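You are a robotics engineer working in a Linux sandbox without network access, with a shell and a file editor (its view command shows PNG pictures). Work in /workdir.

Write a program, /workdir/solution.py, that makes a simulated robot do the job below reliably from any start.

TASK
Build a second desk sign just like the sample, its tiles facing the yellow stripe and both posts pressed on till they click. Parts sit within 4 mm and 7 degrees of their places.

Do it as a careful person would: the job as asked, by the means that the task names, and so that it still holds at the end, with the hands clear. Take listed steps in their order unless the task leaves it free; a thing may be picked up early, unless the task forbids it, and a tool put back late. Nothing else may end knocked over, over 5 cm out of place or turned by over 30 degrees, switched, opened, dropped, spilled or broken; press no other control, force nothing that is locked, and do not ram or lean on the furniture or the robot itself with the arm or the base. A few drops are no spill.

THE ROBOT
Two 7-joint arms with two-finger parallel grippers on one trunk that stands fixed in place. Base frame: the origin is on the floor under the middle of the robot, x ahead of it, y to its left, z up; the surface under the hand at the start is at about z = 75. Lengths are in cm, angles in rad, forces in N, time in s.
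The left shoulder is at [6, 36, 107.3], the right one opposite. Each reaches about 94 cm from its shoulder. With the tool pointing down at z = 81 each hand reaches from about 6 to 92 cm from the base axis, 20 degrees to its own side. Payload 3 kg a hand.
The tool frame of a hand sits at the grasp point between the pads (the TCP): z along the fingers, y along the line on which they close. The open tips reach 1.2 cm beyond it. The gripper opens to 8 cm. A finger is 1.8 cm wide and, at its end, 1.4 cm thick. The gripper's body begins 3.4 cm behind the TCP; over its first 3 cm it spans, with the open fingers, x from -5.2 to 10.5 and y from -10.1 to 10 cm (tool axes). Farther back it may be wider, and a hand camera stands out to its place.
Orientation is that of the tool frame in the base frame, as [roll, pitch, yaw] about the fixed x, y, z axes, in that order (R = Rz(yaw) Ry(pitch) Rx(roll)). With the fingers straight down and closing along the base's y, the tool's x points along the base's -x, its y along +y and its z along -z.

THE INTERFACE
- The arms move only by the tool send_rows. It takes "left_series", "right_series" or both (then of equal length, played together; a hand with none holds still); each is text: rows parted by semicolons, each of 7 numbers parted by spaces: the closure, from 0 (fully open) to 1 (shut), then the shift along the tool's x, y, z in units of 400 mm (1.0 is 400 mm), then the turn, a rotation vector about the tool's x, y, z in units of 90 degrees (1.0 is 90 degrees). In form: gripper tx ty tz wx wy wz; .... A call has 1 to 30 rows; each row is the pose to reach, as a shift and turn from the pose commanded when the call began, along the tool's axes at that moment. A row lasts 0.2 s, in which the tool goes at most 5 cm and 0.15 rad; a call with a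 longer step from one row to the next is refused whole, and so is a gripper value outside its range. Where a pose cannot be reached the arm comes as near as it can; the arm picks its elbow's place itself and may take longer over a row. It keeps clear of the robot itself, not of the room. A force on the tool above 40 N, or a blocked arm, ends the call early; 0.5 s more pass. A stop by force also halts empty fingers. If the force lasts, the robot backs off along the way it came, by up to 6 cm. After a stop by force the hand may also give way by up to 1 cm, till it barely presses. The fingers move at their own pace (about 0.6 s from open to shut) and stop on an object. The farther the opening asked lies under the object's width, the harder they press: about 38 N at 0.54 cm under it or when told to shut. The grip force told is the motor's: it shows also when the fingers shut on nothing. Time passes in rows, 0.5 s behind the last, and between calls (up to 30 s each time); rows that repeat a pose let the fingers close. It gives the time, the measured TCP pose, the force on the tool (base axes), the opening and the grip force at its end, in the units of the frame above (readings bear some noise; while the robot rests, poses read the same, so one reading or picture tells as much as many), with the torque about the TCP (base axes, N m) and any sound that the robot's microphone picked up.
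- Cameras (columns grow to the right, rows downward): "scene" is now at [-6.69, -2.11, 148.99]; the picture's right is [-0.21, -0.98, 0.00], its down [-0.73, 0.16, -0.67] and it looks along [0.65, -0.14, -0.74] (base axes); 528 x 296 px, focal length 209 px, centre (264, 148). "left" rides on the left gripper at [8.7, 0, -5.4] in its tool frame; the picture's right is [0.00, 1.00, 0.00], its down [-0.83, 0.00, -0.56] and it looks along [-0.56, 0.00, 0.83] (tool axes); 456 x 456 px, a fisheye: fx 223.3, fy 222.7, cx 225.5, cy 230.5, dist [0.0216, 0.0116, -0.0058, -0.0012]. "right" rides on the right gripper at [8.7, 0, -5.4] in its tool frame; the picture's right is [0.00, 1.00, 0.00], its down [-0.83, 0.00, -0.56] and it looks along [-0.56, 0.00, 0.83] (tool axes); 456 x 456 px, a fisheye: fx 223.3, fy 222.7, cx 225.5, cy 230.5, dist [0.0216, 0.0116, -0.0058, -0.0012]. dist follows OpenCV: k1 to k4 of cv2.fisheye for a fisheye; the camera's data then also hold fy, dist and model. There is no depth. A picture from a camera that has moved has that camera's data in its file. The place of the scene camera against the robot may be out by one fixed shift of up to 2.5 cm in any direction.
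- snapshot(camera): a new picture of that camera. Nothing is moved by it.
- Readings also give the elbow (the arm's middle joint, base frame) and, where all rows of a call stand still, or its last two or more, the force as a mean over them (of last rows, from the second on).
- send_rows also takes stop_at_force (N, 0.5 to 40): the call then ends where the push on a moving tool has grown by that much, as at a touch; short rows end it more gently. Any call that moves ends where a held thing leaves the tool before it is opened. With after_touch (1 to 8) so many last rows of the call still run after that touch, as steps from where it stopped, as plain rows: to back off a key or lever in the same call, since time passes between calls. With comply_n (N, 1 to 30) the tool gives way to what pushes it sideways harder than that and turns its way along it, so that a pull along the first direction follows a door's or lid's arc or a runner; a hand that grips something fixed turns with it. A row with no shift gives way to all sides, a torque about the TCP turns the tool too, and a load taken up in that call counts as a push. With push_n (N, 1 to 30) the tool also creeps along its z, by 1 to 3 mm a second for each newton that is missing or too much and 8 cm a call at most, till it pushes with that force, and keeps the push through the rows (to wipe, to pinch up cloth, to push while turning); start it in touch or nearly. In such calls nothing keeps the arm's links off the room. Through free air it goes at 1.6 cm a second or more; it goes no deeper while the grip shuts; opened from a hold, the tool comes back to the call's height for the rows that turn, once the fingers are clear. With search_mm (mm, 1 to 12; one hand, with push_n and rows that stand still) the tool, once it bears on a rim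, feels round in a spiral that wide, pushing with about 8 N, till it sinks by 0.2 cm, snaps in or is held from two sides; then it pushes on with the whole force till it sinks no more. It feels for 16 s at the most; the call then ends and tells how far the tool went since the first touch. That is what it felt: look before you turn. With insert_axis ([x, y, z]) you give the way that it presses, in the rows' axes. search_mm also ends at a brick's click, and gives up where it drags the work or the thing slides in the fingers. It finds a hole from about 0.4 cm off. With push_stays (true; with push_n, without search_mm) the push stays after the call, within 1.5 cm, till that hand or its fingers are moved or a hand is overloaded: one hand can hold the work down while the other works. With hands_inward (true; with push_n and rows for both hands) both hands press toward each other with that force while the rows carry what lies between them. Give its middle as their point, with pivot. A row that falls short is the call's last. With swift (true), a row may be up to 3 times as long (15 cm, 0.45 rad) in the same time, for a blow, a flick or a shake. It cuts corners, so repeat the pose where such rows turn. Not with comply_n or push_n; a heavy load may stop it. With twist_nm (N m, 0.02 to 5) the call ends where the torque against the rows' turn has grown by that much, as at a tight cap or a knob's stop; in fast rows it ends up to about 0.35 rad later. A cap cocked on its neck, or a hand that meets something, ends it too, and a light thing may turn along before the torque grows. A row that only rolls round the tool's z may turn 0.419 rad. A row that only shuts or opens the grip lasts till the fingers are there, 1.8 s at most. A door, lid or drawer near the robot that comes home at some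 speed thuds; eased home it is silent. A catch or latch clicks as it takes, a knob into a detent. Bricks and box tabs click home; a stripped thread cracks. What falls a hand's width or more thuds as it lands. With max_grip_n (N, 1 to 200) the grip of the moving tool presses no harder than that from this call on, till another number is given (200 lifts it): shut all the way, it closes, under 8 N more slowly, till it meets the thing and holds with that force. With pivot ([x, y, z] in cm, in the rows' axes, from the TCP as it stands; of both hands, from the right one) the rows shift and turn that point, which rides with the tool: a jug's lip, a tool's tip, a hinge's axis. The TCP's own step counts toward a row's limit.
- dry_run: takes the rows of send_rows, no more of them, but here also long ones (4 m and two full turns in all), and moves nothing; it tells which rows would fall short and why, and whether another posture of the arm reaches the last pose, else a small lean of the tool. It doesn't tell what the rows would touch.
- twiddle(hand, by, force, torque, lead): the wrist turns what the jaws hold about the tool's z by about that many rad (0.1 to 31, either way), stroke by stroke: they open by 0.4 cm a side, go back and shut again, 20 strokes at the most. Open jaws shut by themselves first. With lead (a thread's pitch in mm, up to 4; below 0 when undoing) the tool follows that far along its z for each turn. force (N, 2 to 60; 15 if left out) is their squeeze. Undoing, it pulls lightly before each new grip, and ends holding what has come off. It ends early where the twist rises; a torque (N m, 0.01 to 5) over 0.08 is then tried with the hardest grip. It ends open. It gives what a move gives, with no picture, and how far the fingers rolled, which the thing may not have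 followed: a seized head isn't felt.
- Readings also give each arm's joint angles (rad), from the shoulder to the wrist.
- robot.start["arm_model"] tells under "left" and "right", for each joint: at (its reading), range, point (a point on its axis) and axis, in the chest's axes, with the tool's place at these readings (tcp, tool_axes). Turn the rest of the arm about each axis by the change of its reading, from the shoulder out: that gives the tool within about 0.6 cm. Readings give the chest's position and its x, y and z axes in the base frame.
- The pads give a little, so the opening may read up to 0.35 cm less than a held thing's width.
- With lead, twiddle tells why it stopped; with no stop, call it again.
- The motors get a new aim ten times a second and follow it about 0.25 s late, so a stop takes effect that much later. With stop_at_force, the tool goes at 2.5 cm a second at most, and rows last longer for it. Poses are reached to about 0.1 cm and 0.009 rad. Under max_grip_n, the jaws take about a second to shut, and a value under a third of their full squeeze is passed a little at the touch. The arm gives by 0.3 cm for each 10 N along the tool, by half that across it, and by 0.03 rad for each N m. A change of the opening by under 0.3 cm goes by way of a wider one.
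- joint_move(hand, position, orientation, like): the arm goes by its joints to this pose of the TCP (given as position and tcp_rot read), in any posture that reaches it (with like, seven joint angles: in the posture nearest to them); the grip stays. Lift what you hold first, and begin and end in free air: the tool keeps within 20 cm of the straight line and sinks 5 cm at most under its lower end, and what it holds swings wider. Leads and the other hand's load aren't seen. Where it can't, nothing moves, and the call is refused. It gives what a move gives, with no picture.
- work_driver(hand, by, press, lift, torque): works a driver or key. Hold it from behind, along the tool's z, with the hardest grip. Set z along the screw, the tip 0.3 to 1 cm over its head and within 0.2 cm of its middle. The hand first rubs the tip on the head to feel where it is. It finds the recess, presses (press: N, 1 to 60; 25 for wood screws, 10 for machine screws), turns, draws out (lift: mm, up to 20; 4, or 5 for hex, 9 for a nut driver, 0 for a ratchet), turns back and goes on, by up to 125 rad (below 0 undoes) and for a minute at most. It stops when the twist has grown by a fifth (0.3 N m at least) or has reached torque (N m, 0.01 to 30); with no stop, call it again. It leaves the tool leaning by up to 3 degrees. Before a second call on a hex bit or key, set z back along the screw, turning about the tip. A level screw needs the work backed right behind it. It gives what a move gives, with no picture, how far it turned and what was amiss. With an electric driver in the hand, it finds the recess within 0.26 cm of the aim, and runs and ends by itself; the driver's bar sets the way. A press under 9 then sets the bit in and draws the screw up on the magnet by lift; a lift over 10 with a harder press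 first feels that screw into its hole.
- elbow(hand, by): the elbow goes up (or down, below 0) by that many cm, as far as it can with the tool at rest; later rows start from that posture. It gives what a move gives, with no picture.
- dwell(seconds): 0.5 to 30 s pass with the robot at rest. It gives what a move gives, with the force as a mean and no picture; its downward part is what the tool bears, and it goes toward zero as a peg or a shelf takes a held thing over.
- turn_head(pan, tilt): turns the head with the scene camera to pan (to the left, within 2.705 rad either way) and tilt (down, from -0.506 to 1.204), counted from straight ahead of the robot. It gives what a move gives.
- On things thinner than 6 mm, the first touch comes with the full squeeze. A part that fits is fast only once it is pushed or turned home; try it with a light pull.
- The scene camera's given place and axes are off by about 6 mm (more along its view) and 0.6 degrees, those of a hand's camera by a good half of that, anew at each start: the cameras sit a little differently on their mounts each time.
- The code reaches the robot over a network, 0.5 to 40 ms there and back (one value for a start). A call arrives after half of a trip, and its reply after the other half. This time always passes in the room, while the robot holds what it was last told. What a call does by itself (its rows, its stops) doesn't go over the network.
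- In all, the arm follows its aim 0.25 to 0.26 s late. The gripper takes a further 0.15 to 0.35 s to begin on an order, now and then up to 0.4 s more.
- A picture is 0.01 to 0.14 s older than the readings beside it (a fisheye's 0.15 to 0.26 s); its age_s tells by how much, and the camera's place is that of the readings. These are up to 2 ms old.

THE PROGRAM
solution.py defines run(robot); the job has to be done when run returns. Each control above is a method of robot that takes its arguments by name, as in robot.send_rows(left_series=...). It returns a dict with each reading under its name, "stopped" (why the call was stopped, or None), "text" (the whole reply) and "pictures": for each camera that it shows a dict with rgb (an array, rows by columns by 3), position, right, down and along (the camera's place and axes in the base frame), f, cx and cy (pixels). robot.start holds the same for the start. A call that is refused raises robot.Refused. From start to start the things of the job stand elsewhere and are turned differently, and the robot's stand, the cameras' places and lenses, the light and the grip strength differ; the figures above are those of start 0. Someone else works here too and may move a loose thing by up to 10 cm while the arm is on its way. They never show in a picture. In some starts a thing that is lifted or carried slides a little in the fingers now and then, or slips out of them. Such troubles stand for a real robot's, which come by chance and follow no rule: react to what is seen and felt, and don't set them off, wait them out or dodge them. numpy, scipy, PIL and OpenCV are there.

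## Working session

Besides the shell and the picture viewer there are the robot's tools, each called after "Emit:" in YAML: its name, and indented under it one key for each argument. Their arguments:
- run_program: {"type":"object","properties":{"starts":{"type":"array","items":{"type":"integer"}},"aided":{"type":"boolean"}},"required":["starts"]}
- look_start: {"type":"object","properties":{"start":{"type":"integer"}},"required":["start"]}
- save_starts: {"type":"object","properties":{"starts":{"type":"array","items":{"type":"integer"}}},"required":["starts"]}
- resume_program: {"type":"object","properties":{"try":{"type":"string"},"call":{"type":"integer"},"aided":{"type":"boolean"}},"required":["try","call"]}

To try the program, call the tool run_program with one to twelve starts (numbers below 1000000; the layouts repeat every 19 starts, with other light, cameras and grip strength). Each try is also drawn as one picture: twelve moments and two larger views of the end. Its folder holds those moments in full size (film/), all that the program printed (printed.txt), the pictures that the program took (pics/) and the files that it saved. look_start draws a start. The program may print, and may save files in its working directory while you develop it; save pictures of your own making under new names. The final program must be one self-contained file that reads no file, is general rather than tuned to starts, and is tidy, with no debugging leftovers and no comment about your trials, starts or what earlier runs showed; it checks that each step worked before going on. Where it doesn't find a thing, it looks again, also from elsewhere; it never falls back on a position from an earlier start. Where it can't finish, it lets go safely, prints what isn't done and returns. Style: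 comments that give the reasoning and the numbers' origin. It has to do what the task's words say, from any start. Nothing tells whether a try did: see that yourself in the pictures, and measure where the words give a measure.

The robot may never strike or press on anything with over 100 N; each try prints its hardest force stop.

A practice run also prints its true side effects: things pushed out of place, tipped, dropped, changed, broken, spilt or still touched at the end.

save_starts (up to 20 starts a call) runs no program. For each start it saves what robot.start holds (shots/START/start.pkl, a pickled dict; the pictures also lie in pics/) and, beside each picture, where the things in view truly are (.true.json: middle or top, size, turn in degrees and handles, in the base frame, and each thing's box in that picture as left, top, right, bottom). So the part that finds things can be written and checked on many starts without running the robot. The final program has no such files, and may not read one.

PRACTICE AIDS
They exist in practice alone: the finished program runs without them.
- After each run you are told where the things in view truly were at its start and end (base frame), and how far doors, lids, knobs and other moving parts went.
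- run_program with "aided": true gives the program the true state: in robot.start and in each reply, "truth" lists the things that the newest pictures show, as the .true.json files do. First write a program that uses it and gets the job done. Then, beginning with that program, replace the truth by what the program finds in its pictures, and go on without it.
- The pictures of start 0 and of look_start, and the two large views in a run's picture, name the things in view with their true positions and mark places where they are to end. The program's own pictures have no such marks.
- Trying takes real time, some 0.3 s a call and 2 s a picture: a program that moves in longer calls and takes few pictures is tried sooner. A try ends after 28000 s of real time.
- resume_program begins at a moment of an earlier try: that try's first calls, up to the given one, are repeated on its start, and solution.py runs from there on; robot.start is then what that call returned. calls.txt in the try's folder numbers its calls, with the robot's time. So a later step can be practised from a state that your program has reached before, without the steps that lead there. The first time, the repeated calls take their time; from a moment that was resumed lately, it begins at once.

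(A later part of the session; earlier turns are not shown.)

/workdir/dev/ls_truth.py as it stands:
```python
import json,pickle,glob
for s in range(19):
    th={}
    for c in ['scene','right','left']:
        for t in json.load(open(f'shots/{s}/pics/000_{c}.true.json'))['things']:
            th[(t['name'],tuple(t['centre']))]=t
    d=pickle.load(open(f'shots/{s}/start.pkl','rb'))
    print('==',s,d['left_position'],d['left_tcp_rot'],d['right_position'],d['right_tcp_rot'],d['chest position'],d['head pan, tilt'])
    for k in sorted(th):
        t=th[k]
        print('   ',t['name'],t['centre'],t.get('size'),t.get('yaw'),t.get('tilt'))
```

View /workdir/pics/v_right.png

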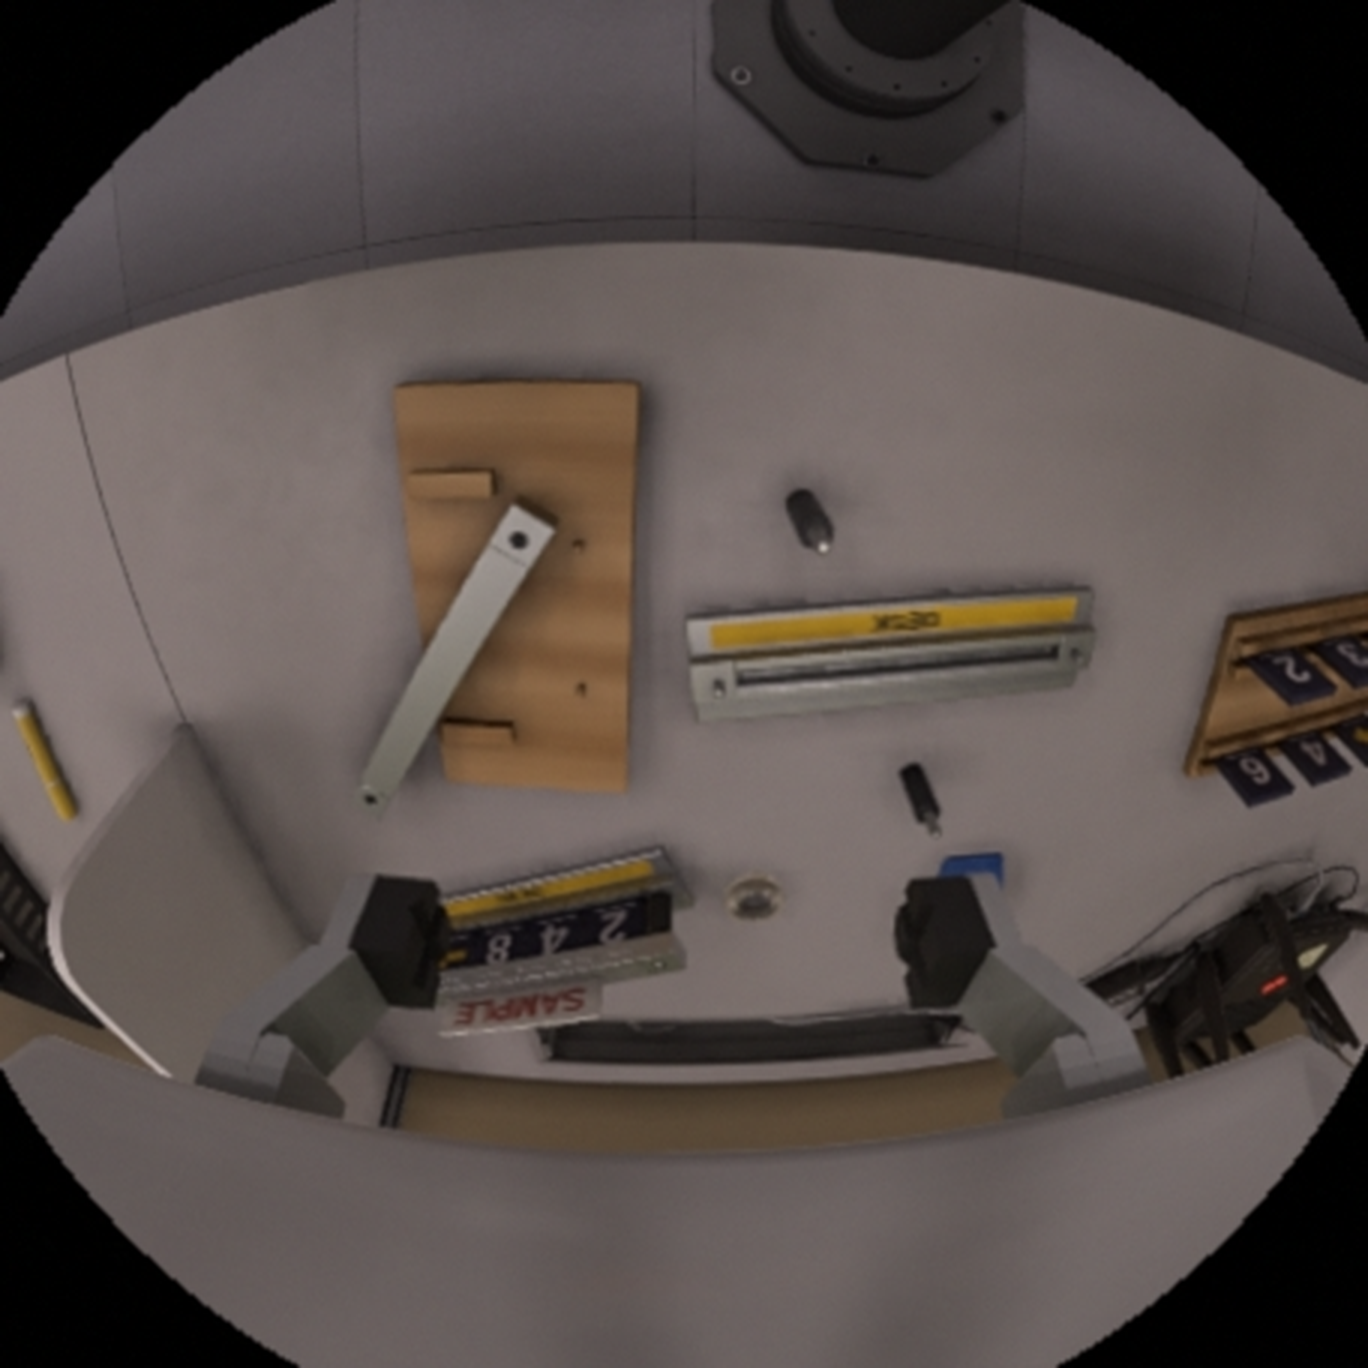

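```bash
cd /workdir; sed -i "s/d\['head pan, tilt'\]/d.get('head pan, tilt')/" dev/ls_truth.py; python3 dev/ls_truth.py
```

```text
== 0 [60.21, 23.91, 102.32] [3.141, 0.0, -3.142] [51.19, -27.81, 99.3] [-3.142, 0.0, 3.141] [0.01, 0.0, 107.3] [-0.215, 0.838]
    arrow tile [64.2, 25.1, 79.0] [4.4, 0.8, 5.6] -79.0 0
    clear tape roll [80.1, -22.2, 75.6] [4.2, 4.2, 1.2] -90.0 0
    front right aerial [87.0, 30.3, 82.0] None None None
    network plug [87.6, 37.9, 77.9] [1.4, 1.1, 3.0] -99.0 90
    number eight tile [55.9, 23.5, 79.0] [4.4, 0.8, 5.6] -79.0 0
    number four tile [65.4, 18.6, 79.0] [4.4, 0.8, 5.6] -79.0 0
    number six tile [66.7, 12.1, 79.0] [4.4, 0.8, 5.6] -79.0 0
    number three tile [57.2, 17.0, 79.0] [4.4, 0.8, 5.6] -79.0 0
    number two tile [58.4, 10.5, 79.0] [4.4, 0.8, 5.6] -79.0 0
    post holder [57.3, -35.4, 76.0] [11.0, 23.0, 2.0] -94.0 0
    sample sign [81.3, -38.0, 80.2] [22.4, 6.4, 10.4] -69.0 0
    sign foot [59.7, -15.8, 76.5] [22.4, 6.4, 3.0] -84.0 0
    sign post [51.9, -21.8, 77.7] [1.6, 1.6, 5.5] 152.0 0
    sign post [68.7, -13.1, 77.7] [1.6, 1.6, 5.5] -90.0 0
    tile holder [61.3, 17.8, 76.1] [19.6, 13.2, 2.2] -79.0 0
    top rail [60.6, -40.4, 77.0] [22.4, 2.2, 1.6] 144.0 0
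== 1 [46.26, 39.29, 108.22] [-3.141, 0.0, -3.142] [41.98, -57.66, 107.64] [-3.142, 0.0, -3.141] [0.0, -0.0, 107.3] None
    arrow tile [75.6, 36.5, 79.0] [4.4, 0.8, 5.6] -88.0 0
    number eight tile [67.2, 36.2, 79.0] [4.4, 0.8, 5.6] -88.0 0
    number four tile [75.8, 29.9, 79.0] [4.4, 0.8, 5.6] -88.0 0
    number six tile [76.0, 23.3, 79.0] [4.4, 0.8, 5.6] -88.0 0
    number three tile [67.4, 29.6, 79.0] [4.4, 0.8, 5.6] -88.0 0
    number two tile [67.6, 23.0, 79.0] [4.4, 0.8, 5.6] -88.0 0
    sign foot [62.6, 8.4, 76.5] [22.4, 6.4, 3.0] -161.0 0
    sign post [71.5, -3.6, 77.7] [1.6, 1.6, 5.5] -95.0 0
    sign post [84.1, 5.0, 77.7] [1.6, 1.6, 5.5] -26.0 0
    stapler [63.0, -65.0, 76.6] [15.0, 3.8, 3.2] -20.0 0
    stapler arm [63.1, -65.0, 79.1] None None None
    tile holder [71.6, 29.8, 76.1] [19.6, 13.2, 2.2] -88.0 0
    top rail [82.5, -20.9, 76.1] [22.4, 2.2, 1.6] -85.0 90
== 2 [49.14, 24.83, 102.0] [3.142, 0.0, -3.141] [58.68, -27.8, 108.2] [3.141, 0.0, -3.142] [-0.0, 0.01, 107.31] None
    arrow tile [72.4, 27.1, 79.0] [4.4, 0.8, 5.6] -83.0 0
    number eight tile [64.1, 26.1, 79.0] [4.4, 0.8, 5.6] -83.0 0
    number four tile [73.3, 20.6, 79.0] [4.4, 0.8, 5.6] -83.0 0
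    number six tile [74.1, 14.0, 79.0] [4.4, 0.8, 5.6] -83.0 0
    number three tile [64.9, 19.5, 79.0] [4.4, 0.8, 5.6] -83.0 0
    number two tile [65.7, 13.0, 79.0] [4.4, 0.8, 5.6] -83.0 0
    post holder [67.7, -30.4, 76.0] [11.0, 23.0, 2.0] -90.0 0
    sample sign [90.4, -34.8, 80.2] [22.4, 6.4, 10.4] -85.0 0
    sign foot [57.9, -3.5, 76.5] [22.4, 6.4, 3.0] -63.0 0
    sign post [61.8, -22.0, 75.8] [1.6, 1.6, 5.5] -175.0 90
    sign post [68.6, -21.9, 77.7] [1.6, 1.6, 5.5] -125.0 0
    tile holder [69.1, 20.1, 76.1] [19.6, 13.2, 2.2] -83.0 0
    top rail [71.7, -40.3, 76.6] [22.4, 2.2, 1.6] 116.0 5
== 3 [63.74, 27.8, 103.25] [3.142, 0.0, 3.142] [59.68, -18.43, 100.31] [3.141, 0.0, -3.141] [0.0, 0.01, 107.3] None
    arrow tile [61.7, 29.2, 79.0] [4.4, 0.8, 5.6] -91.0 0
    clear tape roll [75.1, -17.2, 75.6] [4.2, 4.2, 1.2] -90.0 0
    empty tape core [77.2, -1.7, 78.7] [3.5, 3.5, 1.2] 100.0 90
    front right aerial [82.0, 35.3, 82.0] None None None
    number eight tile [53.3, 29.3, 79.0] [4.4, 0.8, 5.6] -91.0 0
    number four tile [61.5, 22.6, 79.0] [4.4, 0.8, 5.6] -91.0 0
    number six tile [61.4, 16.0, 79.0] [4.4, 0.8, 5.6] -91.0 0
    number three tile [53.1, 22.7, 79.0] [4.4, 0.8, 5.6] -91.0 0
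    number two tile [53.0, 16.1, 79.0] [4.4, 0.8, 5.6] -91.0 0
    post holder [51.6, -26.5, 76.0] [11.0, 23.0, 2.0] -91.0 0
    sign foot [65.5, -5.7, 76.5] [22.4, 6.4, 3.0] -94.0 0
    sign post [51.3, 2.8, 77.7] [1.6, 1.6, 5.5] 59.0 0
    sign post [58.4, -37.3, 77.7] [1.6, 1.6, 5.5] 135.0 0
    tape spindle [77.2, -1.3, 78.7] [2.6, 2.4, 3.0] 90.0 90
    tile holder [57.3, 22.7, 76.1] [19.6, 13.2, 2.2] -91.0 0
    top rail [42.3, -6.4, 75.8] [22.4, 2.2, 1.6] 81.0 0
== 4 [50.26, 35.25, 109.41] [-3.141, 0.0, 3.141] [47.89, -7.7, 100.7] [3.141, 0.0, 3.141] [0.01, -0.0, 107.3] None
    arrow tile [67.4, 38.7, 79.0] [4.4, 0.8, 5.6] -87.0 0
    clear tape roll [80.1, -7.2, 75.6] [4.2, 4.2, 1.2] -90.0 0
    empty tape core [82.2, 8.3, 78.7] [3.5, 3.5, 1.2] 100.0 90
    number eight tile [59.0, 38.2, 79.0] [4.4, 0.8, 5.6] -87.0 0
    number four tile [67.7, 32.1, 79.0] [4.4, 0.8, 5.6] -87.0 0
    number six tile [68.1, 25.5, 79.0] [4.4, 0.8, 5.6] -87.0 0
    number three tile [59.3, 31.6, 79.0] [4.4, 0.8, 5.6] -87.0 0
    number two tile [59.7, 25.1, 79.0] [4.4, 0.8, 5.6] -87.0 0
    post holder [59.5, -19.9, 76.0] [11.0, 23.0, 2.0] -86.0 0
    sign foot [57.8, 0.6, 76.5] [22.4, 6.4, 3.0] 155.0 0
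    sign post [48.7, -19.4, 78.9] [1.6, 1.6, 5.5] 125.0 0
    sign post [72.7, 1.2, 77.7] [1.6, 1.6, 5.5] 113.0 0
    tape dispenser [81.2, 8.7, 77.6] [4.9, 9.0, 5.2] -90.0 0
    tile holder [63.5, 31.9, 76.1] [19.6, 13.2, 2.2] -87.0 0
    top rail [68.5, -27.7, 76.8] [22.4, 2.2, 1.6] 81.0 5
== 5 [40.62, 34.2, 107.94] [-3.141, 0.0, 3.141] [48.29, -4.68, 99.71] [-3.141, 0.0, -3.142] [0.01, -0.01, 107.29] None
    arrow tile [64.4, 43.9, 79.0] [4.4, 0.8, 5.6] -94.0 0
    clear tape roll [80.1, -2.2, 75.6] [4.2, 4.2, 1.2] -90.0 0
    empty tape core [82.2, 13.4, 78.7] [3.5, 3.5, 1.2] 100.0 90
    number eight tile [56.0, 44.4, 79.0] [4.4, 0.8, 5.6] -94.0 0
    number four tile [64.0, 37.3, 79.0] [4.4, 0.8, 5.6] -94.0 0
    number six tile [63.6, 30.7, 79.0] [4.4, 0.8, 5.6] -94.0 0
    number three tile [55.6, 37.8, 79.0] [4.4, 0.8, 5.6] -94.0 0
    number two tile [55.2, 31.2, 79.0] [4.4, 0.8, 5.6] -94.0 0
    post holder [59.5, -14.6, 76.0] [11.0, 23.0, 2.0] -90.0 0
    sample sign [83.0, -19.7, 80.2] [22.4, 6.4, 10.4] -117.0 0
    sign foot [59.6, 5.0, 76.5] [22.4, 6.4, 3.0] -101.0 0
    sign post [51.5, 17.7, 77.7] [1.6, 1.6, 5.5] 176.0 0
    sign post [65.5, -11.2, 78.9] [1.6, 1.6, 5.5] 161.0 0
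    tape dispenser [81.2, 13.7, 77.6] [4.9, 9.0, 5.2] -90.0 0
    tile holder [59.8, 37.6, 76.1] [19.6, 13.2, 2.2] -94.0 0
    top rail [55.9, -24.9, 76.6] [22.4, 2.2, 1.6] 54.0 5
== 6 [47.96, 33.78, 108.59] [3.142, 0.0, 3.141] [56.11, -19.2, 99.22] [3.141, 0.0, 3.142] [0.01, 0.0, 107.31] None
    arrow tile [59.7, 29.6, 79.0] [4.4, 0.8, 5.6] -88.0 0
    clear tape roll [75.1, -17.2, 75.6] [4.2, 4.2, 1.2] -90.0 0
    empty tape core [77.2, -1.7, 78.7] [3.5, 3.5, 1.2] 100.0 90
    number eight tile [51.3, 29.3, 79.0] [4.4, 0.8, 5.6] -88.0 0
    number four tile [59.9, 23.0, 79.0] [4.4, 0.8, 5.6] -88.0 0
    number six tile [60.1, 16.4, 79.0] [4.4, 0.8, 5.6] -88.0 0
    number three tile [51.5, 22.8, 79.0] [4.4, 0.8, 5.6] -88.0 0
    number two tile [51.7, 16.2, 79.0] [4.4, 0.8, 5.6] -88.0 0
    post holder [53.5, -30.0, 76.0] [11.0, 23.0, 2.0] -90.0 0
    sample sign [72.8, -34.1, 80.2] [22.4, 6.4, 10.4] -98.0 0
    sign foot [41.2, 8.0, 76.5] [22.4, 6.4, 3.0] 102.0 0
    sign post [44.8, -26.5, 78.9] [1.6, 1.6, 5.5] -55.0 0
    sign post [61.1, -24.8, 78.9] [1.6, 1.6, 5.5] 136.0 0
    tape dispenser [76.2, -1.3, 77.6] [4.9, 9.0, 5.2] -90.0 0
    tile holder [55.7, 22.9, 76.1] [19.6, 13.2, 2.2] -88.0 0
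    top rail [54.3, -21.1, 75.8] [22.4, 2.2, 1.6] 0.0 0
== 7 [54.75, 37.79, 107.02] [-3.141, 0.0, 3.141] [52.34, -17.72, 109.3] [-3.142, 0.0, -3.142] [0.01, -0.01, 107.29] None
    arrow tile [77.0, 38.3, 79.0] [4.4, 0.8, 5.6] -89.0 0
    number eight tile [68.6, 38.1, 79.0] [4.4, 0.8, 5.6] -89.0 0
    number four tile [77.2, 31.7, 79.0] [4.4, 0.8, 5.6] -89.0 0
    number six tile [77.3, 25.1, 79.0] [4.4, 0.8, 5.6] -89.0 0
    number three tile [68.8, 31.5, 79.0] [4.4, 0.8, 5.6] -89.0 0
    number two tile [68.9, 24.9, 79.0] [4.4, 0.8, 5.6] -89.0 0
    post holder [68.5, -20.0, 76.0] [11.0, 23.0, 2.0] -90.0 0
    sign foot [71.8, -0.3, 76.5] [22.4, 6.4, 3.0] 87.0 0
    sign post [62.0, -2.1, 77.7] [1.6, 1.6, 5.5] -27.0 0
    sign post [69.2, -30.2, 77.7] [1.6, 1.6, 5.5] 152.0 0
    tile holder [73.0, 31.6, 76.1] [19.6, 13.2, 2.2] -89.0 0
    top rail [81.9, -13.6, 76.1] [22.4, 2.2, 1.6] 92.0 90
== 8 [44.57, 73.96, 103.58] [3.142, 0.0, -3.141] [50.92, -24.93, 101.46] [3.142, 0.0, 3.142] [-0.0, -0.01, 107.28] None
    arrow tile [83.3, 30.6, 79.0] [4.4, 0.8, 5.6] -89.0 0
    number eight tile [74.9, 30.5, 79.0] [4.4, 0.8, 5.6] -89.0 0
    number four tile [83.3, 24.0, 79.0] [4.4, 0.8, 5.6] -89.0 0
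    number two tile [75.0, 17.3, 79.0] [4.4, 0.8, 5.6] -89.0 0
    post holder [72.0, -30.2, 76.0] [11.0, 23.0, 2.0] -87.0 0
    sign foot [78.9, -8.3, 76.5] [22.4, 6.4, 3.0] -50.0 0
    sign post [59.6, -14.2, 77.7] [1.6, 1.6, 5.5] -60.0 0
    sign post [61.7, -0.5, 77.7] [1.6, 1.6, 5.5] -91.0 0
    top rail [74.3, -21.3, 76.1] [22.4, 2.2, 1.6] 5.0 90
== 9 [49.87, 39.19, 103.36] [-3.142, 0.0, 3.141] [48.16, -5.83, 101.94] [3.142, 0.0, 3.141] [-0.01, 0.01, 107.31] None
    arrow tile [69.0, 40.5, 79.0] [4.4, 0.8, 5.6] -88.0 0
    number eight tile [60.6, 40.2, 79.0] [4.4, 0.8, 5.6] -88.0 0
    number four tile [69.2, 33.9, 79.0] [4.4, 0.8, 5.6] -88.0 0
    number six tile [69.4, 27.3, 79.0] [4.4, 0.8, 5.6] -88.0 0
    number three tile [60.8, 33.6, 79.0] [4.4, 0.8, 5.6] -88.0 0
    number two tile [61.0, 27.0, 79.0] [4.4, 0.8, 5.6] -88.0 0
    post holder [65.6, -19.8, 76.0] [11.0, 23.0, 2.0] -93.0 0
    sign foot [57.0, 5.4, 76.5] [22.4, 6.4, 3.0] -100.0 0
    sign post [49.6, -12.2, 77.7] [1.6, 1.6, 5.5] -68.0 0
    sign post [74.3, 12.2, 77.7] [1.6, 1.6, 5.5] -161.0 0
    tile holder [65.0, 33.7, 76.1] [19.6, 13.2, 2.2] -88.0 0
    top rail [64.8, -20.7, 77.0] [22.4, 2.2, 1.6] 65.0 0
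== 10 [60.72, 28.13, 103.29] [-3.141, 0.0, 3.141] [64.59, -18.47, 99.38] [3.141, 0.0, -3.142] [0.01, -0.0, 107.29] None
    arrow tile [78.0, 40.3, 79.0] [4.4, 0.8, 5.6] -79.0 0
    clear tape roll [95.1, -7.2, 75.6] [4.2, 4.2, 1.2] -90.0 0
    number eight tile [69.8, 38.7, 79.0] [4.4, 0.8, 5.6] -79.0 0
    number four tile [79.3, 33.8, 79.0] [4.4, 0.8, 5.6] -79.0 0
    number six tile [80.6, 27.4, 79.0] [4.4, 0.8, 5.6] -79.0 0
    number three tile [71.1, 32.2, 79.0] [4.4, 0.8, 5.6] -79.0 0
    number two tile [72.4, 25.7, 79.0] [4.4, 0.8, 5.6] -79.0 0
    post holder [71.7, -15.2, 76.0] [11.0, 23.0, 2.0] -90.0 0
    sample sign [97.3, -28.6, 80.2] [22.4, 6.4, 10.4] -124.0 0
    sign foot [79.6, 6.1, 76.5] [22.4, 6.4, 3.0] -136.0 0
    sign post [72.0, -31.8, 77.7] [1.6, 1.6, 5.5] 68.0 0
    sign post [88.3, -12.9, 77.7] [1.6, 1.6, 5.5] 24.0 0
    tile holder [75.2, 33.0, 76.1] [19.6, 13.2, 2.2] -79.0 0
    top rail [66.6, -13.6, 77.0] [22.4, 2.2, 1.6] 166.0 0
== 11 [44.52, 25.52, 107.87] [3.142, 0.0, 3.141] [58.9, -15.61, 107.54] [3.141, 0.0, 3.141] [-0.0, 0.0, 107.31] None
    arrow tile [66.8, 31.7, 79.0] [4.4, 0.8, 5.6] -86.0 0
    clear tape roll [80.1, -12.2, 75.6] [4.2, 4.2, 1.2] -90.0 0
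    empty tape core [82.2, 3.3, 78.7] [3.5, 3.5, 1.2] 100.0 90
    number eight tile [58.5, 31.1, 79.0] [4.4, 0.8, 5.6] -86.0 0
    number four tile [67.3, 25.1, 79.0] [4.4, 0.8, 5.6] -86.0 0
    number six tile [67.7, 18.5, 79.0] [4.4, 0.8, 5.6] -86.0 0
    number three tile [58.9, 24.5, 79.0] [4.4, 0.8, 5.6] -86.0 0
    number two tile [59.4, 17.9, 79.0] [4.4, 0.8, 5.6] -86.0 0
    post holder [58.5, -25.0, 76.0] [11.0, 23.0, 2.0] -90.0 0
    sample sign [79.7, -35.5, 80.2] [22.4, 6.4, 10.4] -81.0 0
    sign foot [56.8, -0.3, 76.5] [22.4, 6.4, 3.0] 108.0 0
    sign post [59.0, -16.6, 77.7] [1.6, 1.6, 5.5] -127.0 0
    sign post [70.8, -11.5, 77.7] [1.6, 1.6, 5.5] -151.0 0
    tape dispenser [81.2, 3.7, 77.6] [4.9, 9.0, 5.2] -90.0 0
    tile holder [63.1, 24.8, 76.1] [19.6, 13.2, 2.2] -86.0 0
    top rail [66.3, -11.7, 76.5] [22.4, 2.2, 1.6] 91.0 4
== 12 [60.72, 12.87, 108.47] [3.141, 0.0, 3.141] [54.96, -32.65, 103.84] [3.141, 0.0, 3.141] [-0.0, 0.0, 107.31] None
    arrow tile [67.2, 23.6, 79.0] [4.4, 0.8, 5.6] -79.0 0
    clear tape roll [85.1, -22.2, 75.6] [4.2, 4.2, 1.2] -90.0 0
    empty tape core [87.2, -6.6, 78.7] [3.5, 3.5, 1.2] 100.0 90
    number eight tile [59.0, 22.1, 79.0] [4.4, 0.8, 5.6] -79.0 0
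    number four tile [68.4, 17.1, 79.0] [4.4, 0.8, 5.6] -79.0 0
    number six tile [69.6, 10.7, 79.0] [4.4, 0.8, 5.6] -79.0 0
    number three tile [60.2, 15.6, 79.0] [4.4, 0.8, 5.6] -79.0 0
    number two tile [61.4, 9.1, 79.0] [4.4, 0.8, 5.6] -79.0 0
    post holder [61.4, -34.7, 76.0] [11.0, 23.0, 2.0] -87.0 0
    sample sign [82.8, -45.7, 80.2] [22.4, 6.4, 10.4] -105.0 0
    sign foot [60.7, -17.8, 76.5] [22.4, 6.4, 3.0] -23.0 0
    sign post [64.8, -5.8, 77.7] [1.6, 1.6, 5.5] 120.0 0
    sign post [75.8, -25.5, 77.7] [1.6, 1.6, 5.5] 62.0 0
    tape spindle [87.2, -6.3, 78.7] [2.6, 2.4, 3.0] 90.0 90
    tile holder [64.3, 16.4, 76.1] [19.6, 13.2, 2.2] -79.0 0
    top rail [64.4, -38.0, 77.0] [22.4, 2.2, 1.6] 59.0 0
== 13 [48.14, 37.01, 103.58] [3.142, 0.0, -3.141] [64.31, -19.25, 107.81] [3.141, 0.0, 3.142] [-0.01, 0.01, 107.3] None
    arrow tile [68.7, 38.9, 79.0] [4.4, 0.8, 5.6] -74.0 0
    clear tape roll [85.1, -7.2, 75.6] [4.2, 4.2, 1.2] -90.0 0
    number eight tile [60.6, 36.6, 79.0] [4.4, 0.8, 5.6] -74.0 0
    number four tile [70.5, 32.6, 79.0] [4.4, 0.8, 5.6] -74.0 0
    number six tile [72.3, 26.2, 79.0] [4.4, 0.8, 5.6] -74.0 0
    number three tile [62.4, 30.2, 79.0] [4.4, 0.8, 5.6] -74.0 0
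    number two tile [64.3, 23.9, 79.0] [4.4, 0.8, 5.6] -74.0 0
    post holder [63.5, -20.0, 76.0] [11.0, 23.0, 2.0] -90.0 0
    sample sign [86.6, -24.7, 80.2] [22.4, 6.4, 10.4] -90.0 0
    sign foot [53.8, 4.7, 76.5] [22.4, 6.4, 3.0] 103.0 0
    sign post [67.6, -6.3, 77.7] [1.6, 1.6, 5.5] -117.0 0
    sign post [71.4, -4.6, 77.7] [1.6, 1.6, 5.5] 118.0 0
    tile holder [66.5, 31.4, 76.1] [19.6, 13.2, 2.2] -74.0 0
    top rail [77.3, -19.6, 75.8] [22.4, 2.2, 1.6] 99.0 0
== 14 [48.65, 22.27, 100.3] [-3.141, 0.0, 3.141] [63.03, -18.62, 104.03] [-3.141, 0.0, 3.141] [0.0, -0.01, 107.3] None
    arrow tile [66.7, 31.3, 79.0] [4.4, 0.8, 5.6] -97.0 0
    clear tape roll [80.1, -12.2, 75.6] [4.2, 4.2, 1.2] -90.0 0
    empty tape core [82.2, 3.4, 78.7] [3.5, 3.5, 1.2] 100.0 90
    number eight tile [58.3, 32.4, 79.0] [4.4, 0.8, 5.6] -97.0 0
    number four tile [65.8, 24.8, 79.0] [4.4, 0.8, 5.6] -97.0 0
    number six tile [65.0, 18.2, 79.0] [4.4, 0.8, 5.6] -97.0 0
    number three tile [57.5, 25.8, 79.0] [4.4, 0.8, 5.6] -97.0 0
    number two tile [56.7, 19.3, 79.0] [4.4, 0.8, 5.6] -97.0 0
    post holder [53.5, -22.7, 76.0] [11.0, 23.0, 2.0] -91.0 0
    sample sign [84.1, -28.8, 80.2] [22.4, 6.4, 10.4] -83.0 0
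    sign foot [61.3, 1.2, 76.5] [22.4, 6.4, 3.0] 160.0 0
    sign post [44.7, -10.2, 77.7] [1.6, 1.6, 5.5] -54.0 0
    sign post [53.2, -36.0, 77.7] [1.6, 1.6, 5.5] -164.0 0
    tape dispenser [81.2, 3.7, 77.6] [4.9, 9.0, 5.2] -90.0 0
    tile holder [61.7, 25.3, 76.1] [19.6, 13.2, 2.2] -97.0 0
    top rail [67.6, -23.5, 76.1] [22.4, 2.2, 1.6] 76.0 90
== 15 [58.19, 20.91, 108.43] [-3.141, 0.0, 3.142] [51.2, -25.67, 102.92] [3.141, 0.0, -3.142] [0.01, -0.0, 107.3] None
    arrow tile [57.9, 30.3, 79.0] [4.4, 0.8, 5.6] -85.0 0
    clear tape roll [75.1, -17.2, 75.6] [4.2, 4.2, 1.2] -90.0 0
    front right aerial [82.0, 35.3, 82.0] None None None
    number eight tile [49.5, 29.5, 79.0] [4.4, 0.8, 5.6] -85.0 0
    number four tile [58.5, 23.7, 79.0] [4.4, 0.8, 5.6] -85.0 0
    number six tile [59.1, 17.2, 79.0] [4.4, 0.8, 5.6] -85.0 0
    number three tile [50.1, 22.9, 79.0] [4.4, 0.8, 5.6] -85.0 0
    number two tile [50.8, 16.4, 79.0] [4.4, 0.8, 5.6] -85.0 0
    post holder [53.5, -30.0, 76.0] [11.0, 23.0, 2.0] -90.0 0
    sample sign [76.4, -32.9, 80.2] [22.4, 6.4, 10.4] -81.0 0
    sign foot [57.5, -10.9, 76.5] [22.4, 6.4, 3.0] 86.0 0
    sign post [39.9, 1.9, 77.7] [1.6, 1.6, 5.5] 137.0 0
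    sign post [45.7, -14.8, 77.7] [1.6, 1.6, 5.5] 166.0 0
    tape spindle [77.2, -1.3, 78.7] [2.6, 2.4, 3.0] 90.0 90
    tile holder [54.3, 23.3, 76.1] [19.6, 13.2, 2.2] -85.0 0
    top rail [66.7, -11.2, 75.8] [22.4, 2.2, 1.6] 79.0 0
== 16 [53.93, 36.79, 108.03] [3.141, 0.0, -3.142] [51.2, -13.77, 108.68] [-3.141, 0.0, 3.142] [-0.0, -0.0, 107.29] None
    arrow tile [59.4, 34.4, 79.0] [4.4, 0.8, 5.6] -98.0 0
    clear tape roll [75.1, -12.2, 75.6] [4.2, 4.2, 1.2] -90.0 0
    front right aerial [82.0, 40.3, 82.0] None None None
    network plug [82.6, 47.9, 77.9] [1.4, 1.1, 3.0] -99.0 90
    number eight tile [51.1, 35.6, 79.0] [4.4, 0.8, 5.6] -98.0 0
    number four tile [58.5, 27.9, 79.0] [4.4, 0.8, 5.6] -98.0 0
    number six tile [57.6, 21.4, 79.0] [4.4, 0.8, 5.6] -98.0 0
    number three tile [50.2, 29.1, 79.0] [4.4, 0.8, 5.6] -98.0 0
    number two tile [49.3, 22.5, 79.0] [4.4, 0.8, 5.6] -98.0 0
    post holder [56.2, -24.9, 76.0] [11.0, 23.0, 2.0] -94.0 0
    sample sign [76.2, -28.8, 80.2] [22.4, 6.4, 10.4] -77.0 0
    sign foot [50.3, -10.3, 76.5] [22.4, 6.4, 3.0] -12.0 0
    sign post [61.7, -24.4, 78.9] [1.6, 1.6, 5.5] 43.0 0
    sign post [62.5, 4.0, 77.7] [1.6, 1.6, 5.5] -54.0 0
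    tile holder [54.4, 28.5, 76.1] [19.6, 13.2, 2.2] -98.0 0
    top rail [56.1, -27.7, 77.8] [22.4, 2.2, 1.6] -4.0 0
== 17 [55.96, 23.24, 103.13] [-3.141, 0.0, 3.141] [60.68, -27.48, 105.26] [-3.141, 0.0, -3.141] [0.0, -0.01, 107.3] None
    arrow tile [76.5, 27.6, 79.0] [4.4, 0.8, 5.6] -104.0 0
    clear tape roll [90.1, -17.2, 75.6] [4.2, 4.2, 1.2] -90.0 0
    number eight tile [68.3, 29.6, 79.0] [4.4, 0.8, 5.6] -104.0 0
    number four tile [74.9, 21.2, 79.0] [4.4, 0.8, 5.6] -104.0 0
    number six tile [73.4, 14.8, 79.0] [4.4, 0.8, 5.6] -104.0 0
    number three tile [66.8, 23.2, 79.0] [4.4, 0.8, 5.6] -104.0 0
    number two tile [65.2, 16.7, 79.0] [4.4, 0.8, 5.6] -104.0 0
    post holder [66.9, -30.3, 76.0] [11.0, 23.0, 2.0] -89.0 0
    sample sign [93.1, -35.0, 80.2] [22.4, 6.4, 10.4] -69.0 0
    sign foot [69.8, -4.5, 76.5] [22.4, 6.4, 3.0] -127.0 0
    sign post [56.2, -24.1, 77.7] [1.6, 1.6, 5.5] -87.0 0
    sign post [60.3, -21.9, 75.8] [1.6, 1.6, 5.5] 7.0 91
    tile holder [70.8, 22.2, 76.1] [19.6, 13.2, 2.2] -104.0 0
    top rail [65.2, -42.4, 76.5] [22.4, 2.2, 1.6] -42.0 5
== 18 [50.85, 24.38, 106.37] [-3.141, 0.0, -3.142] [53.7, -20.27, 101.45] [-3.142, 0.0, -3.141] [-0.0, 0.0, 107.31] None
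    arrow tile [71.6, 28.6, 79.0] [4.4, 0.8, 5.6] -86.0 0
    clear tape roll [85.1, -17.2, 75.6] [4.2, 4.2, 1.2] -90.0 0
    empty tape core [87.2, -1.7, 78.7] [3.5, 3.5, 1.2] 100.0 90
    number eight tile [63.2, 28.0, 79.0] [4.4, 0.8, 5.6] -86.0 0
    number four tile [72.1, 22.0, 79.0] [4.4, 0.8, 5.6] -86.0 0
    number six tile [72.6, 15.4, 79.0] [4.4, 0.8, 5.6] -86.0 0
    number three tile [63.7, 21.4, 79.0] [4.4, 0.8, 5.6] -86.0 0
    number two tile [64.2, 14.8, 79.0] [4.4, 0.8, 5.6] -86.0 0
    post holder [60.5, -27.3, 76.0] [11.0, 23.0, 2.0] -93.0 0
    sample sign [83.6, -41.5, 80.2] [22.4, 6.4, 10.4] -99.0 0
    sign foot [69.8, -4.4, 76.5] [22.4, 6.4, 3.0] 76.0 0
    sign post [56.4, -2.1, 77.7] [1.6, 1.6, 5.5] 87.0 0
    sign post [69.5, -23.6, 78.9] [1.6, 1.6, 5.5] -20.0 0
    tape spindle [87.2, -1.3, 78.7] [2.6, 2.4, 3.0] 90.0 90
    tile holder [67.9, 21.7, 76.1] [19.6, 13.2, 2.2] -86.0 0
    top rail [65.5, -41.1, 75.8] [22.4, 2.2, 1.6] 6.0 0
```

```bash
cd /workdir; python3 -c "
from PIL import Image, ImageDraw
for k,grp in enumerate([range(0,6),range(6,12),range(12,19)]):
    W=Image.new('RGB',(528*3,296*3*1))
    for i,s in enumerate(grp):
        im=Image.open(f'shots/{s}/pics/000_scene.png').convert('RGB')
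        ImageDraw.Draw(im).text((3,3),str(s),fill=(255,255,0))
        W.paste(im,((i%3)*528,(i//3)*296))
    W.save(f'pics/sc_{k}.png')
for k,grp in enumerate([range(1,7),range(7,13),range(13,19)]):
    W=Image.new('RGB',(640*3,560*2))
    for i,s in enumerate(grp):
        im=Image.open(f'shots/{s}/pics/000_right.png').convert('RGB').rotate(180).crop((20,80,436,444)).resize((640,560),Image.LANCZOS)
        ImageDraw.Draw(im).text((3,3),str(s),fill=(255,255,0))
        W.paste(im,((i%3)*640,(i//3)*560))
    W.save(f'pics/rt_{k}.png')
"
```

```text
(no output)
```

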